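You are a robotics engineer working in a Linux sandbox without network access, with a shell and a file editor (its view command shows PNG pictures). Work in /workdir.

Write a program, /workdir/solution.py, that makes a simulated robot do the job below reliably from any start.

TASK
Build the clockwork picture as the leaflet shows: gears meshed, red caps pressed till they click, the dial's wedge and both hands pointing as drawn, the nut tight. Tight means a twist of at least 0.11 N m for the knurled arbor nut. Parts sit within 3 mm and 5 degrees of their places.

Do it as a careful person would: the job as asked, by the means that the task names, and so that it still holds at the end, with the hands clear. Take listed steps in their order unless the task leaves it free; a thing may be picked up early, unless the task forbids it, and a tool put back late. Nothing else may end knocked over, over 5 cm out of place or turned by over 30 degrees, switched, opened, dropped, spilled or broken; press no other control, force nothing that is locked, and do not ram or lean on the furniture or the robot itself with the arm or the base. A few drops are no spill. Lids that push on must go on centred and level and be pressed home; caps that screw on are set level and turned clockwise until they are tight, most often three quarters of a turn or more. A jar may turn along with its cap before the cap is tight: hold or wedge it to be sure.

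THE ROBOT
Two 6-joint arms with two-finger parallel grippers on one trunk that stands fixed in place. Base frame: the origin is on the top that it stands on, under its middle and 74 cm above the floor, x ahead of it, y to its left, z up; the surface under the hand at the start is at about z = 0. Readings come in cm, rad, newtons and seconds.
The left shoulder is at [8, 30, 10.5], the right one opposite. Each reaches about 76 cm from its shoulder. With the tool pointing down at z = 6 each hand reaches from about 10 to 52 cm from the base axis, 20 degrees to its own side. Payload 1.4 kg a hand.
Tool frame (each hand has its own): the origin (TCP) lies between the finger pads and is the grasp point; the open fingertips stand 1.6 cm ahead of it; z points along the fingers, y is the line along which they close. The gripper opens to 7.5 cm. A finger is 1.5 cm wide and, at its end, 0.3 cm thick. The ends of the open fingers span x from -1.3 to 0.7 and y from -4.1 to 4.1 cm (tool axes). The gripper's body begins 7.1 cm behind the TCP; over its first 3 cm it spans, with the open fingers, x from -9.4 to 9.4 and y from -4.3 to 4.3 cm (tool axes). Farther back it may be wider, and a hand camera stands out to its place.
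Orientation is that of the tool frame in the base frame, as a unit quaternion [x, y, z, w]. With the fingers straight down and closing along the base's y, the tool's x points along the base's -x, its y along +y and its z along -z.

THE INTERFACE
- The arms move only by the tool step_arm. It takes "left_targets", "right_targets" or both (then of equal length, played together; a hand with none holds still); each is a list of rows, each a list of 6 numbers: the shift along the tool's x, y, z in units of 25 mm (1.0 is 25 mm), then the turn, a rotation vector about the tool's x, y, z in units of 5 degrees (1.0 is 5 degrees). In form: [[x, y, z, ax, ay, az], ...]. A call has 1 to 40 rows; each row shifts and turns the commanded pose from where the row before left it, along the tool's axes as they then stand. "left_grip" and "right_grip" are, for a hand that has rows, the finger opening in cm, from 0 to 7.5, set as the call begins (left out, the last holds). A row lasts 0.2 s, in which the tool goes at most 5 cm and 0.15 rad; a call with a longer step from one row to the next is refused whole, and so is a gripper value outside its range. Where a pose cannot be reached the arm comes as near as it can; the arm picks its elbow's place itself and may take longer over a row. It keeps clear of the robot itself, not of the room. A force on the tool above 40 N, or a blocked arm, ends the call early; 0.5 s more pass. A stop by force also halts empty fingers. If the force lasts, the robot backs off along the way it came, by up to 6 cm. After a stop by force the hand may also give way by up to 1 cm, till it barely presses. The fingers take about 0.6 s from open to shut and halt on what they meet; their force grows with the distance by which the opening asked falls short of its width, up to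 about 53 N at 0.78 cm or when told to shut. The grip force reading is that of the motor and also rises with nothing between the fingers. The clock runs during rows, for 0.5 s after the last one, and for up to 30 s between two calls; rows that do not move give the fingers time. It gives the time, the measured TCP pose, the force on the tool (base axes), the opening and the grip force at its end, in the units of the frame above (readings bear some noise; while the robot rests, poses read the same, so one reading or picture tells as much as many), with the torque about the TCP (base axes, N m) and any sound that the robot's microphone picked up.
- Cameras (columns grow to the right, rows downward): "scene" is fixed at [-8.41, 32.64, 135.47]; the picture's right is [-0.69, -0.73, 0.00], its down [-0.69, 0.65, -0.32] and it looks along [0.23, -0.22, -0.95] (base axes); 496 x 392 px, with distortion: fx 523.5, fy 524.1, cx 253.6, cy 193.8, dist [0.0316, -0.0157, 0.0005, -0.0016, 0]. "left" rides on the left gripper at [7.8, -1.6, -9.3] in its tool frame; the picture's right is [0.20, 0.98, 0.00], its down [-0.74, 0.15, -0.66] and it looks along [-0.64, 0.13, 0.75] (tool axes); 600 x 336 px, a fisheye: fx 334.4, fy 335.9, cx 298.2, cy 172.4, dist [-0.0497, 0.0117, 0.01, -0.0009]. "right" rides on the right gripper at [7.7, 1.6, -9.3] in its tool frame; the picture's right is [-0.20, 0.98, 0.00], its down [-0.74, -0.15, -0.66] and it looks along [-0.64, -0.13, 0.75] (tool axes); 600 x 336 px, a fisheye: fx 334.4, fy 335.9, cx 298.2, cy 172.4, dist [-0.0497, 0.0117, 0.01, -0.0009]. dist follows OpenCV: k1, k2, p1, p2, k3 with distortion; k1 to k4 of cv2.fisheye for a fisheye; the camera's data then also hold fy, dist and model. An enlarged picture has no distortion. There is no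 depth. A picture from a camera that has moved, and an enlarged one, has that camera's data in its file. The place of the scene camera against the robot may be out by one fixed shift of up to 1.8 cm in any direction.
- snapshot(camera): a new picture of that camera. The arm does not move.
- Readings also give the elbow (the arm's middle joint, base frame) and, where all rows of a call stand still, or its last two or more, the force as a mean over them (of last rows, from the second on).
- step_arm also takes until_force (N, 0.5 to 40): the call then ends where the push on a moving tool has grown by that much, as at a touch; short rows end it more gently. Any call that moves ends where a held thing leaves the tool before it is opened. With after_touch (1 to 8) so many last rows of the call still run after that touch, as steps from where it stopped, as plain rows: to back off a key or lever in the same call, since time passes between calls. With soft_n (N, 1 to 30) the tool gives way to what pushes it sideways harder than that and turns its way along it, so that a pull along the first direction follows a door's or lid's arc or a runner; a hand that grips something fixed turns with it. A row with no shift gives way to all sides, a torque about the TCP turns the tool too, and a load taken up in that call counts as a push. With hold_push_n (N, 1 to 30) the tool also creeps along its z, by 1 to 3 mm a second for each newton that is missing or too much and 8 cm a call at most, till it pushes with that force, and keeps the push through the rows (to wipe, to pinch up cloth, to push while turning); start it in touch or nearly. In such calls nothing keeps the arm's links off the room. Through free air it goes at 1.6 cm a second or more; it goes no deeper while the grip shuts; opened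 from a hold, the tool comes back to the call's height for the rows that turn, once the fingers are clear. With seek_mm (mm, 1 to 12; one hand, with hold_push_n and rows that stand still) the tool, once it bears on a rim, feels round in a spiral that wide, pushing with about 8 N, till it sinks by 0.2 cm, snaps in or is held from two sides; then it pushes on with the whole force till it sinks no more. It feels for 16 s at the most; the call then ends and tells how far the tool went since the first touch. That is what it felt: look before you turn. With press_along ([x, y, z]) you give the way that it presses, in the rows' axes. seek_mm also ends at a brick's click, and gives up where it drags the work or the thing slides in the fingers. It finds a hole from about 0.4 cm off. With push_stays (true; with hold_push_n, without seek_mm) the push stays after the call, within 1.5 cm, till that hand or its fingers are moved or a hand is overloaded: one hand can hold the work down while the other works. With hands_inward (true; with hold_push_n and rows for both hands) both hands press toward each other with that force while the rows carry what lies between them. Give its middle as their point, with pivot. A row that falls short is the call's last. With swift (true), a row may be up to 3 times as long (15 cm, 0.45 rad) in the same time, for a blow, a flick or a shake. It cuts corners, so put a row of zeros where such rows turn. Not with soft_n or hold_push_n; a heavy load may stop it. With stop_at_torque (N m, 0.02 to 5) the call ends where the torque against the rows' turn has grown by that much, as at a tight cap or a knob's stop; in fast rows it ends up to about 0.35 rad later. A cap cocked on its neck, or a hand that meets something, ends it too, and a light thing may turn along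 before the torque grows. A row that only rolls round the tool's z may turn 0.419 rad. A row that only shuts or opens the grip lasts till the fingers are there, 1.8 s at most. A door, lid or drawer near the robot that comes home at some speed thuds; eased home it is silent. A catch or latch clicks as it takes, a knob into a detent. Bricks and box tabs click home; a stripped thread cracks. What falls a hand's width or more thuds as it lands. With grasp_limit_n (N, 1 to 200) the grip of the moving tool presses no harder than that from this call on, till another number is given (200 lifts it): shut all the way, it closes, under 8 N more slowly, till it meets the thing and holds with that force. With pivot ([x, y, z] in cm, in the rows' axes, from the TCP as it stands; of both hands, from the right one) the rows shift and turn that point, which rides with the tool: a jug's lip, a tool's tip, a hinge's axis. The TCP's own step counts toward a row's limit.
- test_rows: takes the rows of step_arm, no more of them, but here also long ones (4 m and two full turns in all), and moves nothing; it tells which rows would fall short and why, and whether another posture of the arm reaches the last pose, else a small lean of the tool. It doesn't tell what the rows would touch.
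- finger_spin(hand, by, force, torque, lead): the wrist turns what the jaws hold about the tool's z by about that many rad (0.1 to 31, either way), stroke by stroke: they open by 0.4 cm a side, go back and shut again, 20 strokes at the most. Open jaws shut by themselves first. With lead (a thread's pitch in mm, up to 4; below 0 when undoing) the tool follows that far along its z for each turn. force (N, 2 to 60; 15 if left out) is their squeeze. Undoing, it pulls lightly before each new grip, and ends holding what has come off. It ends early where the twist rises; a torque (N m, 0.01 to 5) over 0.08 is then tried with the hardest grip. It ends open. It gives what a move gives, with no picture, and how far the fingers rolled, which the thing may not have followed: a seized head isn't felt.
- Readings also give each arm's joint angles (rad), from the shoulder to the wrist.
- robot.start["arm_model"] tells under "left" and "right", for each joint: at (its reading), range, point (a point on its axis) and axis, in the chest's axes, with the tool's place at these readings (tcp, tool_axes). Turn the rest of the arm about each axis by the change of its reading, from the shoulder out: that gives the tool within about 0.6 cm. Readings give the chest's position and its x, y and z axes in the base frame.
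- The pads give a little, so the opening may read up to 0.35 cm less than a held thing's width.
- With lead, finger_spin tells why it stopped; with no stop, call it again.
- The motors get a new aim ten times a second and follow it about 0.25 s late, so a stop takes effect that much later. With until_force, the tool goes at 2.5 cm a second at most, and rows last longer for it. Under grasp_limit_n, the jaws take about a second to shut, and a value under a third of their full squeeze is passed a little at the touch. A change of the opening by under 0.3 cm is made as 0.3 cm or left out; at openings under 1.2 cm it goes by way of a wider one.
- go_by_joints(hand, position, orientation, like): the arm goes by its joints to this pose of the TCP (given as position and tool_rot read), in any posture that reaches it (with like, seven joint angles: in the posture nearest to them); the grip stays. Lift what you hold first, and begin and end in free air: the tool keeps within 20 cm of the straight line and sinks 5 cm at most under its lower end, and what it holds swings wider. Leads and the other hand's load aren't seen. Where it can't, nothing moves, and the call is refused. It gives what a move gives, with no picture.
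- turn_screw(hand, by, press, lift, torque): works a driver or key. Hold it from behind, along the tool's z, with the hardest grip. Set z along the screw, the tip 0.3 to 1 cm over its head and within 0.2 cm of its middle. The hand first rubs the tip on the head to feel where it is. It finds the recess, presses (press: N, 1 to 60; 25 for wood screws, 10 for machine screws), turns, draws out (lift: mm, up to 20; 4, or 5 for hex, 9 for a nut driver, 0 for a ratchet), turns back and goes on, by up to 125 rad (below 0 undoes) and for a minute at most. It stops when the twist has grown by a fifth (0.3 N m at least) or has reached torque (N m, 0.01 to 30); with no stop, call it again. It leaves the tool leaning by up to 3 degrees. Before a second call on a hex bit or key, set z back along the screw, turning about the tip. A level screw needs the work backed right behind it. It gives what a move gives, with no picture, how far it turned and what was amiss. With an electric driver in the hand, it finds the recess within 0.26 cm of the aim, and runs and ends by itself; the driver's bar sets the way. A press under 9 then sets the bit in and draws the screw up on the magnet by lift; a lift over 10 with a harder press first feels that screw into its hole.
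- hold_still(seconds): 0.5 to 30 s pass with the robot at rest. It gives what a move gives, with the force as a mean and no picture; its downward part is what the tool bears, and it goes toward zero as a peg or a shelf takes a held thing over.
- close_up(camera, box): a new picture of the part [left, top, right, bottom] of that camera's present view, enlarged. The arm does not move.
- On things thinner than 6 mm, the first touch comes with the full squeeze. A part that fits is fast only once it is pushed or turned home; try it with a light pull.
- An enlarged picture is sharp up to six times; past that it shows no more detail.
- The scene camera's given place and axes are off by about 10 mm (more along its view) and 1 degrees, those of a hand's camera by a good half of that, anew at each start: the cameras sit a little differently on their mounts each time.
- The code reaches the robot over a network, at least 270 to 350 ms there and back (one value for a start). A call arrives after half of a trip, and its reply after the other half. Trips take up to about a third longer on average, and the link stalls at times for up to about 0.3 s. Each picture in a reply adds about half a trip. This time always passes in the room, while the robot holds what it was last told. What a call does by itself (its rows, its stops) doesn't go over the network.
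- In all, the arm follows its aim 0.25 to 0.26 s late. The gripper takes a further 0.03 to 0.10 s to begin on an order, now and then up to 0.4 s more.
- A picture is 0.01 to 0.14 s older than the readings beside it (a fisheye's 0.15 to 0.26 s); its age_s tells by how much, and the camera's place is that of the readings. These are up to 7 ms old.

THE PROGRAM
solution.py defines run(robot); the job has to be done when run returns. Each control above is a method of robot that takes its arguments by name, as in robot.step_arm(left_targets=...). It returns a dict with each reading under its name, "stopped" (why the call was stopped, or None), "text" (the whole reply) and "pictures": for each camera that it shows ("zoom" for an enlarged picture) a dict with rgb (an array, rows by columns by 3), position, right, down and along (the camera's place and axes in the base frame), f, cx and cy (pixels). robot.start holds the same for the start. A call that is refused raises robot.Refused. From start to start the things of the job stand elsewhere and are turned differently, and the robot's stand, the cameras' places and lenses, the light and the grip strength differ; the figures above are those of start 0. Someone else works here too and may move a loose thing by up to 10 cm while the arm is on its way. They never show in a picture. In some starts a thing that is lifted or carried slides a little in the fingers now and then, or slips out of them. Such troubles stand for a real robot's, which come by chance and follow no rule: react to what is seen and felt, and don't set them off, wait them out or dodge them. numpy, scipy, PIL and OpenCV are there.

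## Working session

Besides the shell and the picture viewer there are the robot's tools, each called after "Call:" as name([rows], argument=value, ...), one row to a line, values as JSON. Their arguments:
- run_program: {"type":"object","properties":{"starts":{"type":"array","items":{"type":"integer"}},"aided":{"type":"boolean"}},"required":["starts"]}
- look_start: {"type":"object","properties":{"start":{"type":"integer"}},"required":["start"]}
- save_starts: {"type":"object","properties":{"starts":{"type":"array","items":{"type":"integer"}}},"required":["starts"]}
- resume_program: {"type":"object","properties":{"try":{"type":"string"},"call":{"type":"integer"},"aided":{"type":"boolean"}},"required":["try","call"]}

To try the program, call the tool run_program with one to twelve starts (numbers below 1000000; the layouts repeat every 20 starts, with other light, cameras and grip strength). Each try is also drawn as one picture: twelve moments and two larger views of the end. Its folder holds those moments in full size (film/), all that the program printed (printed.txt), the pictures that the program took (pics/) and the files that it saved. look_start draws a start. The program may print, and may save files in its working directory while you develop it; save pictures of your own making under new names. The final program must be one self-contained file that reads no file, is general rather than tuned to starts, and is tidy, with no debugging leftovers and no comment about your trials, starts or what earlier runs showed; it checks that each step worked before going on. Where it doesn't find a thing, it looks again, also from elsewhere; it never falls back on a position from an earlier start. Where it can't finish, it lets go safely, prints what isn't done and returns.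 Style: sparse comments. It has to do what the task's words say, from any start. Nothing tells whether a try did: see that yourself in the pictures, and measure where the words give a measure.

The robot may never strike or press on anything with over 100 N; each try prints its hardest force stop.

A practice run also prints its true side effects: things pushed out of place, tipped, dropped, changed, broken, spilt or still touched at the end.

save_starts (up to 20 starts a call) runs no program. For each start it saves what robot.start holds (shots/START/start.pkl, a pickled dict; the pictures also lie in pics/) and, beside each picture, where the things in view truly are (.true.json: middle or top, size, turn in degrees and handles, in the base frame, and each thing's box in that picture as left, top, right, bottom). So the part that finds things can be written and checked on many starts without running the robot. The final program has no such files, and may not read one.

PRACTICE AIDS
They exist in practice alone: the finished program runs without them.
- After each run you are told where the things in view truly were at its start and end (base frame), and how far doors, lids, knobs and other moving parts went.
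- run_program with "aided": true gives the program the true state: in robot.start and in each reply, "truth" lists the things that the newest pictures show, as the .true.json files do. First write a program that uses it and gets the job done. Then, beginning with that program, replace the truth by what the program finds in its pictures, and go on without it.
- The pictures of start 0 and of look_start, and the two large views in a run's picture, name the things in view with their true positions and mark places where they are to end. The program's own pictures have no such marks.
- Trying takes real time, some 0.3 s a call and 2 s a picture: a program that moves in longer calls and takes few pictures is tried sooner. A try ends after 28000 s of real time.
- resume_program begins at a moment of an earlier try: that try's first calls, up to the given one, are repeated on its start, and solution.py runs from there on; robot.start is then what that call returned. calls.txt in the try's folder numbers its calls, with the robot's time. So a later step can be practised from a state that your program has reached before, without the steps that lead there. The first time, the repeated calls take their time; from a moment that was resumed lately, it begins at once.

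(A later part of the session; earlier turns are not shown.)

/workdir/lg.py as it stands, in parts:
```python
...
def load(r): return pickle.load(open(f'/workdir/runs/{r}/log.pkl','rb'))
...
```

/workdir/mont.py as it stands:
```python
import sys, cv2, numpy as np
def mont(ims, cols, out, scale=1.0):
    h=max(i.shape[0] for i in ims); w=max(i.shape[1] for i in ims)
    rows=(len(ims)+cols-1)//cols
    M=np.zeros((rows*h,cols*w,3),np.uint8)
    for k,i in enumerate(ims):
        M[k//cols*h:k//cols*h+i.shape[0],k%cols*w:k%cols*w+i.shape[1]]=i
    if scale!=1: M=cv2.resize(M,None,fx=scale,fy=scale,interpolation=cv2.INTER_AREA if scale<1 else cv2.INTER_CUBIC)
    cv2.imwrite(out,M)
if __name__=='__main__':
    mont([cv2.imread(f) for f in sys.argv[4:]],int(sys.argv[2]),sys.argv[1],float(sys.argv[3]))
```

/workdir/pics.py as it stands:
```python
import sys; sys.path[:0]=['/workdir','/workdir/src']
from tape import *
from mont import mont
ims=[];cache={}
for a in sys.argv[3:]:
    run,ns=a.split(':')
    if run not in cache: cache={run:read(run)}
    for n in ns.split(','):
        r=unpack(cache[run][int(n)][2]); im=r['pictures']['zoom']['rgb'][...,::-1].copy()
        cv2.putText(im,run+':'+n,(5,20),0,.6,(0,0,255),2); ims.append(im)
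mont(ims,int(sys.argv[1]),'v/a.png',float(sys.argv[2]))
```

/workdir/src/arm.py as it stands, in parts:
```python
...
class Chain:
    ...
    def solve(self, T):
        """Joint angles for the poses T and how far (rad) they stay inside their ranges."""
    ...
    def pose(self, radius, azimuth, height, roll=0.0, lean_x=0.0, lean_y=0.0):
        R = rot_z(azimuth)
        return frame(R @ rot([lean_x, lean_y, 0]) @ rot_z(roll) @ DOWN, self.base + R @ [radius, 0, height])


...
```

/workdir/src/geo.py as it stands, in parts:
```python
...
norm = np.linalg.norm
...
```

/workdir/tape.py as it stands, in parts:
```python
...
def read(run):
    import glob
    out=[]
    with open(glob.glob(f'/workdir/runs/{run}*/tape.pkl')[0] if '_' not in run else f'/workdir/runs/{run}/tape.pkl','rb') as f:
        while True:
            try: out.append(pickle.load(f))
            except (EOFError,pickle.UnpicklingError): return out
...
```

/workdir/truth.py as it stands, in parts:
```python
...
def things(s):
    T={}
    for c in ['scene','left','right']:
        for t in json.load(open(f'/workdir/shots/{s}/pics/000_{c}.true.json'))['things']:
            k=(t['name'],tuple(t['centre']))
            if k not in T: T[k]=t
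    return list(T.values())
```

View /workdir/v/a.png

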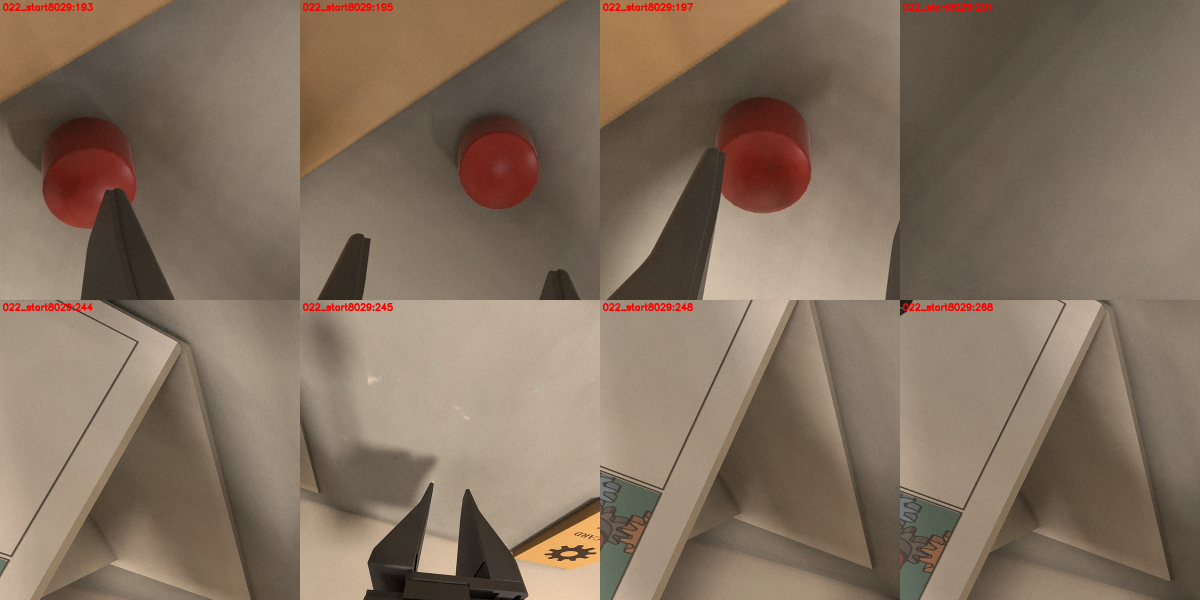

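```bash
cd /workdir && python - <<'E'
import sys; sys.path[:0]=['/workdir','/workdir/src']
from tape import *
np.set_printoptions(precision=2,suppress=True,linewidth=200)
c=read('022_start8029')
for i in range(189,434):
    n,kw,r=c[i]
    if n=='step_arm' and 'left_targets' in kw and (i<270 or i>420):
        R=np.array(kw['left_targets'])
        print(i,len(R),'sum',R[:,:3].sum(0)*2.5,R[:,3:].sum(0)*5,'q',r['left_joint angles'],r['left_position'],r['stopped'])
        for l in r['text'].split('\n'):
            if 'reach' in l or 'block' in l: print('     ',l[:900])
print(np.array(c[207][1]['left_targets'])*[2.5,2.5,2.5,5,5,5])
print(np.array(c[243][1]['left_targets'])[:10]*[2.5,2.5,2.5,5,5,5])
E
```

```text
189 5 sum [-0.18 -0.13 -2.49] [ 0.  0. -0.] q [0.878, 0.215, 0.0, 1.82, 1.018, 1.515, -0.077] [24.71, 6.58, 6.36] None
192 28 sum [ -2.21 -17.92   3.63] [  -1.61   -3.72 -109.92] q [0.836, 1.005, 0.0, 0.595, 1.361, 1.475, 1.799] [37.94, -14.1, 6.97] None
194 6 sum [-1.16  0.78 -2.43] [-1.69  6.9  -0.87] q [0.778, 0.937, 0.0, 0.679, 1.384, 1.354, 1.752] [37.57, -12.09, 8.66] None
196 4 sum [0.44 1.06 3.8 ] [-2.11 -9.1   0.28] q [0.852, 0.97, 0.0, 0.717, 1.395, 1.492, 1.805] [35.53, -12.22, 4.98] None
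198 7 sum [-0.53 -0.59  1.98] [ 1.55 -0.64 -0.36] q [0.846, 0.949, 0.0, 0.78, 1.381, 1.508, 1.812] [35.44, -11.25, 4.22] stopped in row 6 (left hand): the force on the tool changed by as much as was asked; the commanded pose now lies on the row's line, as far along as the tool got
199 2 sum [ 0.01 -0.01 -0.15] [ 0. -0.  0.] q [0.848, 0.955, 0.0, 0.761, 1.396, 1.517, 1.812] [35.49, -11.25, 4.49] None
200 32 sum [-10.39   7.95  -0.19] [ 13.89   1.63 100.92] q [0.93, 1.096, 0.0, 0.374, 1.339, 1.529, 0.143] [36.58, -13.29, 6.89] None
207 26 sum [ 23.06  39.37 -17.73] [-16.68   9.37 -58.9 ] q [-0.127, 1.281, 0.0, 0.021, 1.545, 1.447, 0.063] [57.94, 34.32, 6.27] stopped in row 26 (left hand): the arm was blocked; the commanded pose is now the measured one
      stopped in row 26 (left hand): the arm was blocked; the commanded pose is now the measured one
226 15 sum [ 25.88   5.73 -14.37] [-5.64 11.41 -5.31] q [-0.127, 1.279, 0.0, 0.021, 1.543, 1.447, 0.063] [57.98, 34.35, 6.29] None
      left hand out of reach, approached as far as the arm can: row 1 (row 1: joint 3, 4 at its end (1 is at the shoulder); short by 2.6 cm and 0.052 rad)
243 29 sum [ 20.58 -55.3   -1.52] [16.34 20.41 84.7 ] q [-0.127, 1.199, 0.0, 0.059, 1.532, 1.447, 0.063] [58.03, 34.39, 9.39] None
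      left hand out of reach, approached as far as the arm can: row 2 (row 2: joint 3, 4 at its end (1 is at the shoulder); short by 1.7 cm and 0.035 rad)
247 29 sum [ 34.3  -50.84   2.3 ] [ 5.04 24.9  32.18] q [-0.127, 1.15, 0.0, 0.052, 1.52, 1.452, 0.063] [58.36, 34.43, 12.08] None
      left hand out of reach, approached as far as the arm can: row 2 (row 2: joint 3, 4 at its end (1 is at the shoulder); short by 2.9 cm and 0.0 rad)
250 13 sum [27.96  6.37 -9.25] [-5.83 18.4  -6.18] q [-0.127, 1.154, 0.0, 0.063, 1.525, 1.452, 0.063] [58.14, 34.41, 11.66] None
      left hand out of reach, approached as far as the arm can: row 1 (row 1: joint 3, 4 at its end (1 is at the shoulder); short by 2.8 cm and 0.035 rad)
267 26 sum [ 25.76 -50.25   2.21] [15.63 26.01 82.21] q [-0.127, 1.15, 0.0, 0.066, 1.525, 1.452, 0.063] [58.09, 34.42, 11.69] None
      left hand out of reach, approached as far as the arm can: row 1 (row 1: joint 3, 4 at its end (1 is at the shoulder); short by 2.9 cm and 0.0 rad)
426 30 sum [  9.86 -48.93   3.75] [ 24.04  19.59 122.72] q [-0.082, 1.145, 0.0, 0.073, 1.548, 1.454, 0.11] [57.66, 31.79, 11.7] None
      left hand out of reach, approached as far as the arm can: row 1 (row 1: joint 4 at its end (1 is at the shoulder); short by 2.7 cm and 0.0 rad)
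430 26 sum [ 25.25 -50.88   4.93] [14.53 26.27 77.66] q [-0.082, 1.136, 0.0, 0.094, 1.548, 1.454, 0.108] [57.48, 31.77, 11.6] None
      left hand out of reach, approached as far as the arm can: row 1 (row 1: joint 4 at its end (1 is at the shoulder); short by 2.6 cm and 0.0 rad)
[[-0.7  -0.19 -2.19  0.52 -2.96  0.14]
 [-0.8  -0.21 -2.15  0.52 -2.96  0.14]
 [ 2.19  0.28 -1.01 -0.   -0.    0.  ]
 [ 2.2   0.28 -1.01 -0.   -0.    0.  ]
 [ 2.2   0.28 -1.01 -0.   -0.    0.  ]
 [ 2.21  0.28 -1.01 -0.   -0.    0.  ]
 [ 2.21  0.28 -1.01 -0.   -0.    0.  ]
 [ 0.52  2.89 -0.67 -1.75  0.8  -3.28]
 [ 0.56  2.81 -0.65 -1.66  0.82 -3.31]
 [ 0.6   2.74 -0.62 -1.58  0.83 -3.34]
 [ 0.64  2.66 -0.6  -1.49  0.85 -3.37]
 [ 0.68  2.58 -0.58 -1.4   0.87 -3.4 ]
 [ 0.72  2.5  -0.56 -1.32  0.88 -3.43]
 [ 0.75  2.42 -0.54 -1.23  0.89 -3.46]
 [ 0.79  2.34 -0.51 -1.14  0.91 -3.48]
 [ 0.82  2.26 -0.49 -1.05  0.92 -3.5 ]
 [ 0.85  2.18 -0.47 -0.96  0.92 -3.52]
 [ 0.88  2.1  -0.45 -0.87  0.93 -3.54]
 [ 0.9   2.02 -0.42 -0.78  0.94 -3.56]
 [ 0.93  1.94 -0.4  -0.68  0.94 -3.57]
 [ 0.95  1.86 -0.38 -0.59  0.95 -3.59]
 [ 0.97  1.77 -0.35 -0.5   0.95 -3.6 ]
 [ 0.99  1.69 -0.33 -0.41  0.95 -3.61]
 [ 1.01  1.61 -0.3  -0.31  0.95 -3.62]
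 [-0.    0.    0.    0.   -0.    0.  ]
 [ 0.    0.    0.    0.    0.    0.  ]]
[[-0.7  -0.35 -2.47  0.05 -2.98  0.29]
 [-0.82 -0.35 -2.43  0.05 -2.99  0.29]
 [ 2.6   0.12 -1.1  -0.01 -0.01  0.  ]
 [ 2.62  0.12 -1.1  -0.01 -0.01  0.  ]
 [ 2.62  0.12 -1.1  -0.01 -0.01  0.  ]
 [ 2.63  0.12 -1.1  -0.01 -0.01  0.  ]
 [ 0.67 -2.92  0.18  1.38  1.47  4.01]
 [ 0.66 -2.91  0.18  1.32  1.45  4.04]
 [ 0.65 -2.89  0.18  1.27  1.43  4.06]
 [ 0.64 -2.88  0.17  1.21  1.41  4.09]]
```

```bash
cd /workdir && python - <<'E'
import sys,pickle,glob; sys.path[:0]=['/workdir','/workdir/src']
from job import *
np.set_printoptions(precision=2,suppress=True,linewidth=200)
class R:
    class Refused(Exception): pass
R.start=pickle.load(open('shots/0/start.pkl','rb')); a=Arm(R,'left'); c=a.chain
print(c.points,c.axes,c.at)
for q3 in np.arange(0,1.1,0.1):
    w=c.points[2]+rot(c.axes[2]*(q3-c.at[2]))@(c.points[3]-c.points[2])
    print(round(q3,2),norm((w-c.points[1])[[0,2]]))
rs=np.arange(30,62,0.25)
for lim in (0.035,0.5,0.6,0.7,0.8):
  print('elbow >=',lim)
  for lean,h in ((0,2),(0,6),(-10,2),(-10,6),(-20,2),(-30,2),(-30,6),(-20,10.5)):
    out=[]
    for roll in (0,60,110):
        q,s=c.solve(np.array([a.chain.pose(r,-0.7,h,roll*DEG,0,lean*DEG) for r in rs]))
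        ok=rs[(s>0.02)&(q[:,2]>lim)]; out.append(f'{ok.max():.1f}' if len(ok) else '-')
    print('  ',lean,h,out,end='')
  print()
E
python - <<'E'
import sys,glob; sys.path[:0]=['/workdir','/workdir/src']
from tape import *
for f in sorted(glob.glob('/workdir/runs/02[12]*')):
    c=read(f.split('/')[-1]); out=[]
    for side in ('left','right'):
        q=np.array([r[side+'_joint angles'][3] for n,kw,r in c if n=='step_arm' and side+'_targets' in kw and 'refused' not in r])
        out.append((q.min(),int((q<0.6).sum()),int((q<0.8).sum())))
    print(f[-13:],out)
E
```

```text
[[ 6.   29.99  6.39]
 [ 8.   29.98 10.48]
 [19.09 29.93 34.44]
 [44.17 29.81 37.14]
 [48.13 29.8  29.75]
 [44.19 29.79 26.21]] [[ 0.    0.   -1.  ]
 [ 0.    1.    0.  ]
 [ 0.    1.    0.  ]
 [ 0.    1.    0.  ]
 [ 1.   -0.    0.  ]
 [-0.    0.01  1.  ]] [0.   0.43 1.27 1.44 1.57 0.01]
0.0 51.25451801123904
0.1 51.49990287617268
0.2 51.61663034372358
0.3 51.60440845807976
0.4 51.4632681162746
0.5 51.19356298552333
0.6 50.795968627187236
0.7 50.27148083058904
0.8 49.62141316276254
0.9 48.84739374322552
1.0 47.9513612561144
elbow >= 0.035
   0 2 ['46.2', '48.2', '52.0']   0 6 ['44.0', '46.0', '49.8']   -10 2 ['50.8', '53.0', '56.8']   -10 6 ['49.2', '51.5', '55.2']   -20 2 ['55.2', '57.5', '61.2']   -30 2 ['59.8', '61.8', '61.8']   -30 6 ['58.2', '60.5', '61.8']   -20 10.5 ['51.8', '54.0', '58.0']
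elbow >= 0.5
   0 2 ['46.2', '48.2', '52.0']   0 6 ['44.0', '46.0', '49.8']   -10 2 ['50.2', '52.5', '56.2']   -10 6 ['48.8', '51.0', '55.0']   -20 2 ['54.8', '56.8', '60.8']   -30 2 ['59.2', '61.2', '61.8']   -30 6 ['57.8', '60.0', '61.8']   -20 10.5 ['51.0', '53.5', '57.5']
elbow >= 0.6
   0 2 ['45.8', '48.0', '51.5']   0 6 ['44.0', '46.0', '49.8']   -10 2 ['50.0', '52.0', '56.0']   -10 6 ['48.5', '50.5', '54.5']   -20 2 ['54.2', '56.5', '60.2']   -30 2 ['58.8', '60.8', '61.8']   -30 6 ['57.2', '59.5', '61.8']   -20 10.5 ['50.8', '53.0', '57.0']
elbow >= 0.7
   0 2 ['45.2', '47.2', '51.0']   0 6 ['43.8', '45.8', '49.5']   -10 2 ['49.5', '51.5', '55.2']   -10 6 ['47.8', '50.0', '54.0']   -20 2 ['53.8', '56.0', '59.8']   -30 2 ['58.2', '60.2', '61.8']   -30 6 ['56.8', '59.0', '61.8']   -20 10.5 ['50.0', '52.5', '56.5']
elbow >= 0.8
   0 2 ['44.5', '46.8', '50.2']   0 6 ['43.0', '45.0', '48.8']   -10 2 ['48.8', '50.8', '54.8']   -10 6 ['47.2', '49.2', '53.2']   -20 2 ['53.0', '55.2', '59.0']   -30 2 ['57.5', '59.5', '61.8']   -30 6 ['56.0', '58.2', '61.8']   -20 10.5 ['49.2', '51.8', '55.8']
021_start8005 [(np.float64(1.082), 0, 0), (np.float64(0.836), 0, 0)]
021_start8007 [(np.float64(0.649), 0, 6), (np.float64(0.59), 1, 7)]
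021_start8008 [(np.float64(1.018), 0, 0), (np.float64(0.925), 0, 0)]
021_start8009 [(np.float64(0.625), 0, 3), (np.float64(0.929), 0, 0)]
021_start8010 [(np.float64(0.593), 1, 10), (np.float64(0.892), 0, 0)]
021_start8011 [(np.float64(0.85), 0, 0), (np.float64(0.843), 0, 0)]
021_start8012 [(np.float64(0.96), 0, 0), (np.float64(0.857), 0, 0)]
021_start8013 [(np.float64(0.714), 0, 68), (np.float64(0.314), 9, 14)]
021_start8014 [(np.float64(1.005), 0, 0), (np.float64(0.326), 19, 20)]
021_start8015 [(np.float64(1.019), 0, 0), (np.float64(0.684), 0, 53)]
021_start8018 [(np.float64(0.888), 0, 0), (np.float64(0.73), 0, 1)]
021_start8034 [(np.float64(0.621), 0, 35), (np.float64(0.782), 0, 1)]
022_start8007 [(np.float64(0.744), 0, 2), (np.float64(0.581), 1, 6)]
022_start8009 [(np.float64(0.707), 0, 3), (np.float64(1.086), 0, 0)]
022_start8010 [(np.float64(0.653), 0, 9), (np.float64(0.909), 0, 0)]
022_start8014 [(np.float64(0.824), 0, 0), (np.float64(0.843), 0, 0)]
022_start8020 [(np.float64(1.014), 0, 0), (np.float64(0.834), 0, 0)]
022_start8021 [(np.float64(0.923), 0, 0), (np.float64(0.962), 0, 0)]
022_start8022 [(np.float64(0.881), 0, 0), (np.float64(0.916), 0, 0)]
022_start8023 [(np.float64(0.78), 0, 1), (np.float64(0.93), 0, 0)]
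022_start8024 [(np.float64(1.026), 0, 0), (np.float64(0.977), 0, 0)]
022_start8026 [(np.float64(1.223), 0, 0), (np.float64(0.707), 0, 3)]
022_start8029 [(np.float64(0.021), 38, 42), (np.float64(1.147), 0, 0)]
022_start8034 [(np.float64(0.305), 5, 8), (np.float64(0.799), 0, 1)]
```

```bash
cd /workdir && cat > o_moves.py <<'E'
import sys; sys.path[:0]=['/workdir','/workdir/src']
from tape import *
c=read(sys.argv[1]); key=sys.argv[2]; last=None; thr=float(sys.argv[3]) if len(sys.argv)>3 else 0.15
for i,(n,kw,r) in enumerate(c):
    for t in r.get('truth',[]) or []:
        if key in t['name']:
            if last is None or np.abs(np.array(t['centre'])-last).max()>thr: print(i,t['centre'],t.get('yaw'),t.get('tilt')); last=np.array(t['centre'])
E
python o_moves.py 022_start8034 slate; echo; python o_moves.py 022_start8024 copper 1; awk '$1>=113 && $1<=313' runs/022_start8024/log.txt | grep -v "surprise\|scan\|wide" | cut -c1-150 | head -90
```

```text
0 [35.0, 16.3, 2.6] -92.0 0
6 [37.8, 17.3, 2.6] -91.0 0

0 [29.1, 31.5, 1.4] -104.0 0
299 [29.3, 31.5, 3.1] -95.0 0
301 [28.5, 12.0, 6.3] 115.0 0
307 [28.6, 11.9, 2.5] 115.0 0
113 on slate silver gear 0.83 249.12 [-4.83 -4.16 0.10] [-0.04 0.00 0.02] [-0.01 0.04 0.32]
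113 ===== copper gear
114    step left 16 [25.17 9.48 14.05] F [0.56 -0.68 0.44] 0.00   t=217
116    step left 5 [30.15 16.02 14.02] F [0.13 0.20 -0.57] 0.00   t=222
118    step left 5 [33.18 23.75 13.98] F [1.69 0.36 0.43] 0.00   t=225
120    step left 5 [33.94 31.97 13.99] F [-1.31 -0.05 -0.72] 0.00   t=230
123    step left 5 [32.12 40.04 13.91] F [-0.70 0.10 -0.41] 0.00   t=235
126    step left 5 [28.08 47.15 14.06] F [-1.15 -0.70 -0.60] 0.00   t=240
128    step left 5 [22.10 52.98 13.97] F [-0.56 -0.67 -0.56] 0.00   t=243
130    step left 5 [14.62 56.61 14.01] F [-0.45 -0.37 -0.16] 0.00   t=246
132    step left 25 [26.13 36.15 13.00] F [0.91 -0.63 0.08] 0.00   t=253
133    step right 13 [25.01 -9.41 14.04] F [-0.62 -0.29 -0.49] 0.00   t=256
135    step right 5 [30.23 -16.20 13.92] F [-0.08 -0.10 0.01] 0.00   t=261
137    step right 5 [33.26 -23.80 14.02] F [1.15 0.10 0.19] 0.00   t=265
139    step right 5 [33.95 -31.93 14.02] F [0.17 -0.64 0.07] 0.00   t=269
141    step right 5 [32.05 -40.01 13.96] F [-0.07 -0.44 0.13] 0.00   t=273
143    step right 3 [31.08 -42.42 14.00] F [-0.80 0.34 -0.28] 0.00   t=276
145    step right 18 [26.07 -36.17 13.02] F [1.16 -0.36 0.51] 0.00   t=282
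146    step left 15 [17.80 9.28 13.91] F [-0.72 0.66 -0.52] 0.00   t=286
148    step left 5 [23.61 13.63 13.90] F [-0.09 0.55 -0.69] 0.00   t=290
150    step left 5 [27.66 19.54 13.99] F [-0.68 0.74 -0.45] 0.00   t=295
152    step left 5 [29.54 26.25 14.07] F [0.98 -0.03 0.10] 0.00   t=299
154    step left 5 [29.76 33.37 13.93] F [-0.07 0.46 0.05] 0.00   t=304
157    step left 5 [27.68 40.13 13.97] F [-0.85 -0.15 -0.62] 0.00   t=309
159    step left 5 [23.84 45.97 14.01] F [-1.31 -0.81 -0.82] 0.00   t=312
161    step left 5 [18.44 50.60 14.02] F [-0.42 -0.06 -0.29] 0.00   t=316
163    step left 9 [26.02 36.27 13.08] F [1.29 0.15 0.33] 0.00   t=321
164    step right 15 [17.82 -9.20 13.86] F [-0.72 -0.79 -0.33] 0.00   t=324
166    step right 5 [23.70 -13.66 14.01] F [-0.43 -1.06 -0.99] 0.00   t=328
168    step right 5 [27.44 -19.62 13.97] F [1.51 0.20 0.49] 0.00   t=332
170    step right 5 [29.72 -26.19 14.00] F [0.28 -0.24 0.20] 0.00   t=335
172    step right 5 [29.55 -33.37 13.88] F [1.13 -0.35 0.88] 0.00   t=339
174    step right 5 [27.83 -40.13 13.96] F [0.09 -0.22 0.04] 0.00   t=342
177    step right 4 [26.50 -42.51 13.99] F [1.16 -0.71 0.64] 0.00   t=347
180    step right 5 [25.98 -36.10 13.09] F [0.56 -0.26 0.11] 0.00   t=353
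181    step left 24 [31.50 18.08 13.89] F [-0.64 0.28 -0.59] 0.00   t=359
183    step left 5 [33.90 26.16 14.04] F [-0.82 0.46 -0.76] 0.00   t=367
186    step left 5 [33.62 34.37 14.02] F [-0.45 0.38 -0.08] 0.00   t=373
188    step left 5 [30.98 42.32 13.95] F [-0.15 0.38 0.43] 0.00   t=376
191    step left 5 [26.50 49.02 13.94] F [-0.27 -0.57 -0.44] 0.00   t=381
194    step left 5 [20.18 54.36 14.03] F [-0.43 0.03 -0.23] 0.00   t=386
196 choose copper gear [(125, 'l', False), (65, 'l', True)]
197    step left 13 [28.82 31.91 6.38] F [0.50 0.50 0.90] 3.51   t=391
198 look copper gear 0.78 322.96 [30.36 30.89 1.31] [0.98 -0.56 0.77] 1.33
198 choose copper gear [(63, 'l', False), (3, 'l', True)]
199    step left 5 [30.44 30.75 4.59] F [0.10 -0.50 0.10] 3.51   t=394
200 look copper gear 0.79 320.42 [30.36 30.81 1.30] [-0.00 -0.08 -0.00] 1.12
201    step left 7 [30.31 30.80 2.88] F [0.40 0.80 0.10] 3.51   t=397
201 grasp miss [0.04 -0.03 0.00] 0.29
202    step left 4 [30.31 30.81 2.78] F [0.96 -0.09 2.51] 1.68   t=399
203    step left 4 [30.44 30.78 4.49] F [-0.10 0.30 -0.30] 0.00 stopped in row 4 (left hand): the held thing left the tool  t=400
203 SETBACK the copper gear left the fingers 
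204    step left 9 [28.60 39.49 13.96] F [-0.62 0.06 -0.52] 0.00   t=403
208    step left 21 [29.08 21.89 14.13] F [1.58 -0.12 0.62] 0.00   t=412
211    step left 13 [23.50 30.57 14.04] F [0.97 -0.17 0.68] 0.00   t=420
213    step left 12 [24.78 9.42 14.04] F [-0.57 0.20 -0.36] 0.00   t=426
215    step left 5 [30.25 16.03 13.90] F [0.28 0.43 -0.29] 0.00   t=431
217    step left 5 [33.36 23.81 13.98] F [-1.07 0.33 -0.30] 0.00   t=436
219    step left 5 [33.87 31.96 13.97] F [-0.15 -0.08 0.16] 0.00   t=440
222    step left 5 [32.08 39.97 14.07] F [-1.05 0.04 -0.13] 0.00   t=444
225    step left 5 [28.08 47.14 13.82] F [-0.61 -0.58 -0.35] 0.00   t=449
227    step left 5 [22.16 52.96 14.01] F [-0.80 -0.43 -0.22] 0.00   t=453
229    step left 5 [14.71 56.72 14.04] F [-0.40 -0.86 -0.43] 0.00   t=455
231    step left 25 [26.01 36.10 13.11] F [-0.05 -0.42 -0.08] 0.00   t=462
232    step right 13 [25.01 -9.41 13.90] F [-0.74 -0.62 -0.88] 0.00   t=465
234    step right 5 [30.33 -16.22 13.99] F [0.48 -0.15 -0.58] 0.00   t=470
236    step right 5 [33.27 -23.76 14.04] F [0.38 -0.30 -0.39] 0.00   t=474
238    step right 5 [33.69 -31.80 13.93] F [1.23 -0.56 0.94] 0.00   t=478
240    step right 5 [32.13 -40.20 13.97] F [0.95 -0.91 0.44] 0.00   t=482
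242    step right 3 [31.12 -42.50 14.00] F [0.48 -0.54 0.03] 0.00   t=486
244    step right 18 [26.08 -35.97 13.00] F [1.27 -0.37 0.64] 0.00   t=492
245    step left 15 [17.88 9.25 13.91] F [-0.91 0.84 -0.20] 0.00   t=496
247    step left 5 [23.55 13.64 13.95] F [-0.09 0.69 -0.70] 0.00   t=501
249    step left 5 [27.62 19.53 14.06] F [0.50 0.09 -0.37] 0.00   t=505
251    step left 5 [29.68 26.36 14.01] F [-0.44 0.45 -0.30] 0.00   t=510
253    step left 5 [29.69 33.26 13.94] F [-0.41 0.49 -0.10] 0.00   t=514
256    step left 5 [27.76 40.13 14.05] F [-0.23 0.48 0.03] 0.00   t=520
258    step left 5 [23.77 46.07 13.97] F [-1.07 -0.23 -0.63] 0.00   t=523
260    step left 5 [18.28 50.54 14.06] F [-0.72 -0.01 0.17] 0.00   t=528
262    step left 9 [26.10 36.25 13.16] F [1.32 0.02 0.64] 0.00   t=532
263    step right 15 [17.65 -9.37 13.88] F [-0.85 -0.14 -0.65] 0.00   t=536
265    step right 5 [23.70 -13.60 14.03] F [-0.64 -1.58 -0.59] 0.00   t=540
267    step right 5 [27.45 -19.53 13.90] F [0.35 -0.07 -0.31] 0.00   t=544
269    step right 5 [29.80 -26.27 13.95] F [1.51 -0.39 0.61] 0.00   t=547
271    step right 5 [29.77 -33.35 14.05] F [0.37 -0.45 0.42] 0.00   t=552
273    step right 5 [27.61 -40.17 13.95] F [0.76 -1.36 0.52] 0.00   t=554
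275    step right 4 [26.42 -42.48 14.02] F [0.64 -0.44 -0.39] 0.00   t=557
277    step right 5 [26.07 -36.09 12.93] F [0.90 -0.22 0.42] 0.00   t=563
278    step left 24 [31.48 18.03 13.78] F [-0.81 0.62 -0.90] 0.00   t=568
280    step left 5 [33.80 26.18 13.97] F [0.24 0.14 -1.15] 0.00   t=573
```

```bash
cd /workdir && python o_moves.py 021_start8034 slate; awk '$1<=61 || ($1>=114 && $1<=132) || ($1>=181 && $1<=213)' runs/022_start8024/log.txt | grep "copper" | cut -c1-150 | head -60;  awk '$1<=61' runs/022_start8024/log.txt | grep "step" | cut -c1-60 | head -24; python pics.py 3 0.7 022_start8024:117,119,121,151,153,205
```

```text
0 [35.0, 16.3, 2.6] -92.0 0
21 wide copper gear [22.71 24.01 1.20] 0.21 85.38
25 wide copper gear [51.10 10.46 1.20] 0.30 124.58
25 wide copper gear [22.72 24.34 1.20] 0.17 68.41
29 wide copper gear [54.91 26.00 1.20] 0.27 113.10
29 wide copper gear [39.41 32.75 1.20] 0.28 61.78
32 wide copper gear [18.89 44.54 1.20] 0.39 154.73
33 scan copper gear [17.96 46.00 0.39] 0.32 135.91 [18.12 45.81 -0.17] 0.53
35 wide copper gear [18.71 45.01 1.20] 0.30 118.29
35 wide copper gear [36.21 62.51 1.20] 0.30 98.01
37 wide copper gear [26.44 57.13 1.20] 0.22 94.18
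37 wide copper gear [36.06 63.01 1.20] 0.24 94.01
37 wide copper gear [26.06 71.01 1.20] 0.30 116.19
39 wide copper gear [34.83 63.28 1.20] 0.18 77.17
39 wide copper gear [30.21 71.53 1.20] 0.25 86.24
41 wide copper gear [17.50 46.05 1.20] 0.27 118.49
41 wide copper gear [19.25 74.05 1.20] 0.23 91.16
115 wide copper gear [35.90 12.90 2.50] 0.29 118.04
115 wide copper gear [25.08 11.61 2.50] 0.23 94.39
115 wide copper gear [22.43 24.50 1.20] 0.21 81.32
115 wide copper gear [51.18 5.12 1.20] 0.31 133.41
117 wide copper gear [36.23 11.99 2.50] 0.22 95.62
119 wide copper gear [56.54 34.02 1.20] 0.30 130.56
119 wide copper gear [51.54 24.77 1.20] 0.33 116.52
121 wide copper gear [26.70 39.26 1.20] 0.44 140.85
122 scan copper gear [27.06 40.44 0.96] 0.40 128.29 [27.15 40.34 0.30] 0.53
124 wide copper gear [27.22 40.19 1.20] 0.39 168.58
125 scan copper gear [26.00 40.78 -0.16] 0.30 129.40 [27.01 40.29 0.50] 0.36
125 wide copper gear [36.22 63.07 1.20] 0.23 90.99
127 wide copper gear [35.85 63.47 1.20] 0.22 96.10
182 wide copper gear [50.80 2.14 1.20] 0.27 114.68
182 wide copper gear [36.66 12.33 2.50] 0.24 106.31
182 wide copper gear [25.84 12.33 2.50] 0.25 106.93
182 wide copper gear [50.17 8.77 1.20] 0.30 105.95
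184 wide copper gear [39.07 20.45 2.50] 0.22 83.05
184 wide copper gear [53.33 23.28 1.20] 0.34 122.48
184 wide copper gear [50.95 6.90 1.20] 0.32 131.87
184 wide copper gear [24.13 4.92 2.50] 0.39 52.16
185 scan copper gear [26.01 4.14 3.66] 0.28 10.81 [26.95 4.42 3.09] 28.30
189 wide copper gear [27.04 40.85 1.20] 0.44 172.57
190 scan copper gear [27.23 39.97 0.65] 0.34 135.48 [27.22 40.55 0.41] 1.43
190 wide copper gear [48.92 37.73 1.20] 0.22 73.11
192 wide copper gear [26.99 41.29 1.20] 0.38 167.11
193 scan copper gear [27.24 40.32 0.40] 0.31 132.98 [26.91 40.55 0.21] 1.48
193 wide copper gear [35.12 63.04 1.20] 0.19 78.79
195 wide copper gear [28.63 32.74 1.20] 0.66 275.04
196 scan copper gear [29.55 31.22 0.31] 0.80 330.86 [29.36 31.49 -0.26] 2.61
196 choose copper gear [(125, 'l', False), (65, 'l', True)]
198 look copper gear 0.78 322.96 [30.36 30.89 1.31] [0.98 -0.56 0.77] 1.33
198 choose copper gear [(63, 'l', False), (3, 'l', True)]
200 look copper gear 0.79 320.42 [30.36 30.81 1.30] [-0.00 -0.08 -0.00] 1.12
203 SETBACK the copper gear left the fingers 
205 wide copper gear [27.21 40.56 1.20] 0.46 185.96
206 scan copper gear [27.53 40.17 1.18] 0.41 129.27 [27.20 40.48 0.58] 1.99
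206 wide copper gear [35.09 15.37 2.50] 0.44 129.66
207 scan copper gear [36.42 15.82 1.81] 0.19 63.82 [37.00 13.94 -0.35] 6.49
209 wide copper gear [26.13 38.91 1.20] 0.39 73.23
210 scan copper gear [27.30 40.49 0.31] 0.36 49.88 [27.74 40.08 0.66] 2.21
210 wide copper gear [55.13 25.66 1.20] 0.30 129.64
210 wide copper gear [27.38 29.79 1.20] 0.27 67.24
212 wide copper gear [27.20 40.00 1.20] 0.36 155.74
1    step right 8 [26.09 -36.14 12.98] F [0.73 -0.25 0.66] 7
2    step left 12 [22.62 13.04 16.02] F [-0.52 -0.15 -0.07] 
4    step left 4 [22.60 13.09 15.99] F [0.40 -0.23 0.31] 0.0
6    step left 9 [28.53 25.32 12.13] F [1.14 -0.06 0.52] 0.0
8    step left 15 [19.70 14.25 11.94] F [1.25 -0.89 0.55] 0.
10    step left 11 [25.90 36.32 13.01] F [-1.15 0.09 -0.58] 
11    step right 16 [26.69 -4.05 15.98] F [-1.75 -1.46 -1.05
13    step right 4 [26.79 -4.19 15.94] F [0.49 0.52 0.45] 0.
15    step right 11 [36.56 -11.11 12.17] F [-0.84 -0.71 -0.2
17    step right 15 [18.83 2.80 11.95] F [0.93 1.87 0.60] 0.
19    step right 21 [26.11 -36.32 13.02] F [1.10 -0.45 0.91]
20    step left 14 [22.19 6.89 14.19] F [-1.25 0.83 -1.00] 0
23    step left 5 [28.06 12.82 14.02] F [1.23 -0.64 0.52] 0.
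27    step left 5 [32.10 20.03 14.00] F [-1.15 0.66 -0.91] 0
31    step left 5 [33.91 28.09 14.05] F [0.02 0.94 0.01] 0.0
34    step left 5 [33.23 36.33 13.88] F [-1.00 -0.02 -0.24] 
36    step left 5 [30.21 43.99 13.98] F [-0.77 -0.40 -0.49] 
38    step left 5 [25.17 50.41 13.95] F [-0.88 -0.85 -1.03] 
40    step left 5 [18.23 55.26 14.02] F [-0.24 0.07 -0.30] 0
42    step left 24 [26.16 36.12 13.05] F [0.30 -0.15 0.13] 0
43    step right 15 [21.62 -6.85 14.15] F [-0.31 -0.22 -0.12
52    step right 5 [28.07 -12.86 13.94] F [1.14 0.10 0.46] 0
55    step right 5 [32.26 -20.09 14.04] F [1.00 -0.09 0.27] 
57    step right 5 [33.70 -27.95 14.02] F [-0.19 -0.26 -0.19
```

View /workdir/v/a.png

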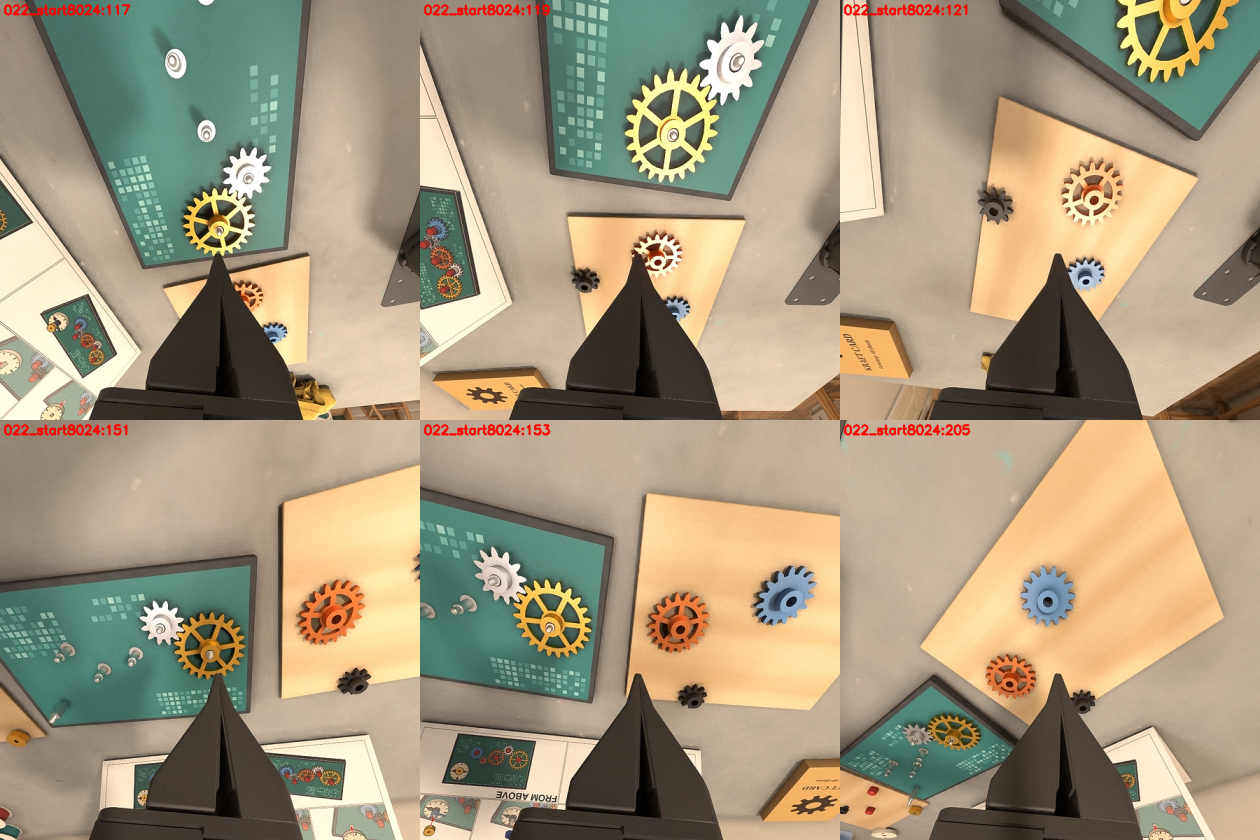

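```bash
cd /workdir && awk '$1<=61' runs/022_start8024/log.txt | grep "scan\|wide" | awk '{print}' | grep "gear" | awk '{for(i=1;i<=NF;i++) if($i ~ /\]$/){s=$(i+1);break}; if(s>0.45) print}' | cut -c1-150; awk '$1>=313 && $1<=345' runs/022_start8024/log.txt | grep "scan\|look\|=====" | cut -c1-150; python pics.py 4 0.5 022_start8024:28,29,30,32
```

```text
21 wide blue gear [27.84 29.64 1.20] 0.63 54.59
22 scan blue gear [30.19 30.36 0.90] 0.62 52.60 [30.09 30.26 0.32] 1.49
24 wide silver gear [25.72 38.46 1.20] 0.48 49.67
25 wide black gear [25.72 38.34 1.20] 0.48 42.90
29 wide silver gear [25.78 38.12 1.20] 0.70 56.87
29 scan silver gear [27.27 38.99 1.69] 0.70 56.87 [27.24 38.97 0.89] 2.37
29 wide black gear [39.78 32.25 1.20] 0.62 85.80
30 scan black gear [39.26 34.40 0.97] 0.81 115.48 [39.22 34.26 0.29] 0.63
32 wide brass gear [38.27 42.79 1.20] 0.73 195.91
32 scan brass gear [36.93 43.89 1.31] 0.73 195.91 [36.92 43.88 0.51] 0.80
313 ===== black gear
315 look black gear 0.79 211.14 [38.97 34.59 1.17] [-0.25 0.32 0.08] 0.36
317 look black gear 0.78 204.81 [38.94 34.74 1.17] [-0.03 0.14 -0.00] 0.49
337 ===== blue gear
339 look blue gear 0.07 24.84 [31.37 28.78 0.17] [1.26 -1.49 -0.95] 18.62
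340 scan blue gear [27.31 40.22 1.32] 0.81 293.13 [27.30 40.22 0.52] 0.83
342 look blue gear 0.91 332.16 [27.05 40.37 1.26] [-0.26 0.15 -0.06] 1.67
344 look blue gear 0.86 296.29 [27.10 40.40 1.32] [0.05 0.03 0.06] 1.67
```

View /workdir/v/a.png

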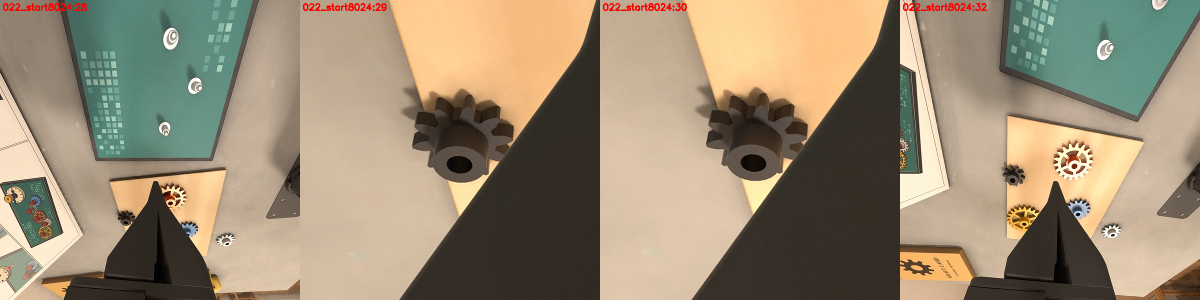

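```bash
cd /workdir && cat src/fit.py | sed -n 95,263p; python - <<'E'
import sys,glob,re; sys.path[:0]=['/workdir','/workdir/src']
import numpy as np
from truth import things
res={}
for f in sorted(glob.glob('runs/*/log.txt')):
    s=int(f.split('start')[1].split('/')[0])%20; T=things(s)
    for l in open(f):
        if '=====' in l: break
        m=re.match(r'(\d+) scan (.*?) \[.*?\] (\S+) (\S+) \[(.*?)\]',l)
        if m and float(m[3])>0.55 and float(m[4])>35:
            p=np.array(m[5].split(),float); k=m[2]
            d=min([np.linalg.norm(np.array(t['centre'][:2])-p[:2]) for t in T if all(w in t['name'] for w in k.split())] or [0])
            res.setdefault(k,[]).append((d<4.5,float(m[3]),float(m[4]),f.split('/')[1],int(m[1])))
for k,v in res.items():
    print(k,'true counts',np.round(np.sort([c for ok,s,c,*_ in v if ok])[[0,1,2,4,8,15]]),'false',[(s,round(c),f[-4:],n) for ok,s,c,f,n in v if not ok][:14])
E
```

```text
def hull(points):
    return np.unique(ConvexHull(points).equations.round(4), axis=0)


def prism(poly, z0, z1):
    return hull(np.vstack([np.c_[poly, np.full(len(poly), z)] for z in (z0, z1)]))


def screen(solids):
    """A test for points in the camera frame that lie behind any of the (pose, hull) solids."""
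    planes = [np.c_[eq[:, :3] @ T[:3, :3].T, eq[:, 3] - eq[:, :3] @ T[:3, :3].T @ T[:3, 3] - 0.06] for T, eq in solids]

    def hidden(P):
        out = np.zeros(len(P), bool)
        for eq in planes:
            rate = P @ eq[:, :3].T
            t = -eq[:, 3] / np.where(rate == 0, 1e-9, rate)
            out |= np.where(rate < 0, t, 0).max(axis=1) < np.minimum(np.where(rate < 0, 1, t).min(axis=1), 1)
        return out

    return hidden


class View:
    """An enlarged picture, which is a plain pinhole image."""

    def __init__(self, picture):
        self.rgb, self.f = picture["rgb"], picture["f"]
        self.c = np.array([picture["cx"], picture["cy"]]) - 0.5
        self.size = np.array(self.rgb.shape[1::-1])
        raw = self.rgb.astype(np.float32)
        self.fine = cv2.GaussianBlur(raw, (0, 0), 0.8)
        self.coarse = cv2.GaussianBlur(raw, (0, 0), 1.6)
        self.maps = {}
        self.grain = max(0.25, 1.5 * float(np.median(np.abs(np.diff(self.fine[::3], axis=1)))))

    def edge_map(self, depth, cell=0.07):
        shrink = max(1, round(cell * self.f / depth))
        if shrink not in self.maps:
            self.maps[shrink] = EdgeMap(self, shrink)
        return self.maps[shrink]

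    def project(self, X):
        return X[..., :2] / np.maximum(X[..., 2:], 0.3) * self.f + self.c

    def inside(self, uv, margin=3):
        return ((uv > margin) & (uv < self.size - 1 - margin)).all(axis=-1)

    def sample(self, uv, image=None):
        flat = uv.reshape(len(uv), -1, 2).astype(np.float32)
        got = cv2.remap(self.fine if image is None else image, flat, None, cv2.INTER_LINEAR,
                        borderMode=cv2.BORDER_REPLICATE)
        return got.reshape(uv.shape[:-1] + got.shape[2:])

    def edges(self, uv, n, reach, colour):
        """The three strongest edges across each model edge: their offsets in pixels and their weights."""
        stride = 1.0 if reach <= 9 else 2.0
        s = np.arange(-int(reach / stride) - 2, int(reach / stride) + 3) * stride
        along = np.c_[-n[:, 1], n[:, 0]][:, None, None] * (np.array([-1.5, 0, 1.5]) * stride)[:, None]
        strip = self.sample((uv[:, None] + s[:, None] * n[:, None])[:, :, None] + along,
                            self.fine if stride == 1 else self.coarse)
        profile = strip.mean(axis=2)
        g = (profile[:, 2:] - profile[:, :-2]) / 2
        sideways = norm(strip[:, 1:-1, 2] - strip[:, 1:-1, 0], axis=2) / 3
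        size = norm(g, axis=2)
        strength = np.where(colour.any(axis=1)[:, None], -(g * colour[:, None]).sum(2), size)
        a, b, c = strength[:, :-2], strength[:, 1:-1], strength[:, 2:]
        peak = (b > a) & (b >= c) & (b > 1.5 * self.grain) & (sideways[:, 1:-1] < 0.7 * size[:, 1:-1])
        where = s[2:-2] + stride * 0.5 * (a - c) / np.minimum(a - 2 * b + c, -1e-6)
        floor = 3 * self.grain + 0.012 * profile[:, 2:-2].sum(2) / 3
        nearby = cv2.dilate(b, np.ones((1, 9), np.uint8))
        weight = np.where(peak, b * b / (b * b + floor * floor + np.maximum(nearby * nearby - 2 * b * b, 0)), 0)
        best = np.argsort(-np.where(peak, b, 0), axis=1)[:, :3]
        return np.take_along_axis(where, best, 1), np.take_along_axis(weight, best, 1)


class Fit:
    """A pose in the camera frame, with the share and the number of its edge points that the picture bears out."""

    def __init__(self, T, score=0.0, count=0):
        self.T, self.score, self.count = T, score, count


def best_of(*fits):
    return max(fits, key=lambda f: f.score)


def leading(fits, n):
    return sorted(fits, key=lambda f: -f.score)[:n]


def model_edges(view, shape, T, hidden, limit):
    X, D, C = shape.visible(T)
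    P = apply(T, X)
    uv = view.project(P)
    keep = view.inside(uv) & (P[:, 2] > 2)
    if hidden is not None:
        keep[keep] = ~hidden(P[keep])
    keep = np.flatnonzero(keep)
    if len(keep) > limit:
        keep = keep[np.linspace(0, len(keep) - 1, limit).astype(int)]
    X, P, uv = X[keep], P[keep], uv[keep]
    t = unit(view.project(P + 0.01 * D[keep] @ T[:3, :3].T) - uv)
    return X, uv, np.c_[-t[:, 1], t[:, 0]], C[keep]


def fit(view, shape, T, reaches=(12, 6, 3, 2), hidden=None, prior=None, limit=500):
    """Refines the pose T of a shape in the camera frame by drawing its edges onto those of the picture.

    prior is (pose, 6 x 6 stiffness) over shifts and turns along the camera's axes.
    """
    result = Fit(T)
    for reach in reaches:
        X, uv, n, colour = model_edges(view, shape, T, hidden, limit)
        if len(X) <= 5:
            return Fit(T)
        offsets, weights = view.edges(uv, n, max(reach, 3), colour)
        seen, rows = ((uv - view.c) * n).sum(1)[:, None] + offsets, np.arange(len(X))
        for sigma in reach * np.array([0.7, 0.5, 0.35, 0.3]):
            P = apply(T, X)
            xy = P[:, :2] / P[:, 2:]
            miss = seen - (view.f * (xy * n).sum(1))[:, None]
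            pull = weights / (1 + (miss / sigma) ** 2) ** 2
            pick = pull.argmax(axis=1)
            w, r = pull[rows, pick] / max(1.0, sigma) ** 2, miss[rows, pick]
            grad = np.c_[n, -(xy * n).sum(1)] * (view.f / P[:, 2])[:, None]
            J = np.c_[grad, np.cross(P - T[:3, 3], grad)]
            H, g = J.T @ (J * w[:, None]) + np.diag([3.0, 3, 3, 10, 10, 10]), J.T @ (w * r)
            if prior is not None:
                off = np.r_[prior[0][:3, 3] - T[:3, 3], rotvec(prior[0][:3, :3] @ T[:3, :3].T)]
                H, g = H + prior[1], g + prior[1] @ off
            d = np.linalg.solve(H, g)
            T = frame(rot(d[3:]) @ T[:3, :3], T[:3, 3] + d[:3])
        match = (weights * np.exp(-0.5 * (miss / max(0.9, 0.3 * reach)) ** 2)).max(axis=1)
        result = Fit(T, match.mean(), match.sum())
    return result


class EdgeMap:
    """How strongly each place of a picture looks like an edge of each of 12 directions."""

    def __init__(self, view, shrink):
        self.view, self.shrink = weakref.proxy(view), shrink
        small = cv2.resize(view.fine, None, fx=1 / shrink, fy=1 / shrink, interpolation=cv2.INTER_AREA)
        gx, gy = (cv2.Sobel(small, cv2.CV_32F, a, 1 - a, scale=0.125) for a in (1, 0))
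        xx, yy, xy = (gx * gx).sum(2), (gy * gy).sum(2), (gx * gy).sum(2)
        total = xx + yy + (2 + 2 * view.grain + 0.035 * small.mean(2)) ** 2
        maps = []
        for a in np.arange(12) * 2 * np.pi / 12:
            m = np.maximum(((xx - yy) * np.float32(np.cos(a)) + 2 * xy * np.float32(np.sin(a))) / total, 0)
            maps.append(cv2.GaussianBlur(m * m, (0, 0), 0.7))
        self.maps, self.windows = np.array(maps), {}

    def search(self, shape, T, radius, hidden=None):
        """Slides a posed shape across the picture by up to radius (cm); gives the best score and pose."""
        X, uv, n, _ = model_edges(self.view, shape, T, hidden, 160)
        if len(X) < 12:
            return Fit(T)
        depth = apply(T, X)[:, 2].mean()
        reach = 4 * int(np.ceil(radius * self.view.f / depth / self.shrink / 4))
        if reach not in self.windows:
            padded = np.pad(self.maps, ((0, 0), (reach, reach + 1), (reach, reach + 1)))
            self.windows[reach] = np.lib.stride_tricks.sliding_window_view(padded, (2 * reach + 1,) * 2, (1, 2))
        at = np.round((uv + 0.5) / self.shrink - 0.5).astype(int)
        k = np.round(np.arctan2(n[:, 1], n[:, 0]) / np.pi * 12).astype(int) % 12
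        score = self.windows[reach][k, at[:, 1], at[:, 0]].mean(axis=0)
        i, j = np.unravel_index(score.argmax(), score.shape)
        d = np.array([j - reach, i - reach, 0]) * self.shrink * depth / self.view.f
        return Fit(shifted(T, d), score[i, j], len(X))
silver gear true counts [ 82.  83.  87. 166. 200. 230.] false [(0.7, 57, '8024', 29)]
copper gear true counts [119. 138. 151. 188. 198. 287.] false []
blue gear true counts [ 75.  83. 125. 141. 249. 273.] false [(0.62, 53, '8024', 22)]
brass gear true counts [129. 138. 148. 160. 206. 301.] false []
black gear true counts [ 94. 115. 158. 169. 180. 189.] false [(0.7, 173, '8007', 26)]
cap true counts [81. 82. 85. 89. 93. 95.] false [(0.9, 149, '5020', 44), (0.9, 145, '1020', 46), (0.9, 149, '8020', 45)]
hour hand true counts [112. 113. 117. 130. 139. 147.] false []
dial true counts [ 66. 118. 143. 155. 206. 248.] false []
minute hand true counts [128. 134. 135. 137. 149. 157.] false []
nut true counts [ 97. 102. 103. 108. 114. 117.] false []
```

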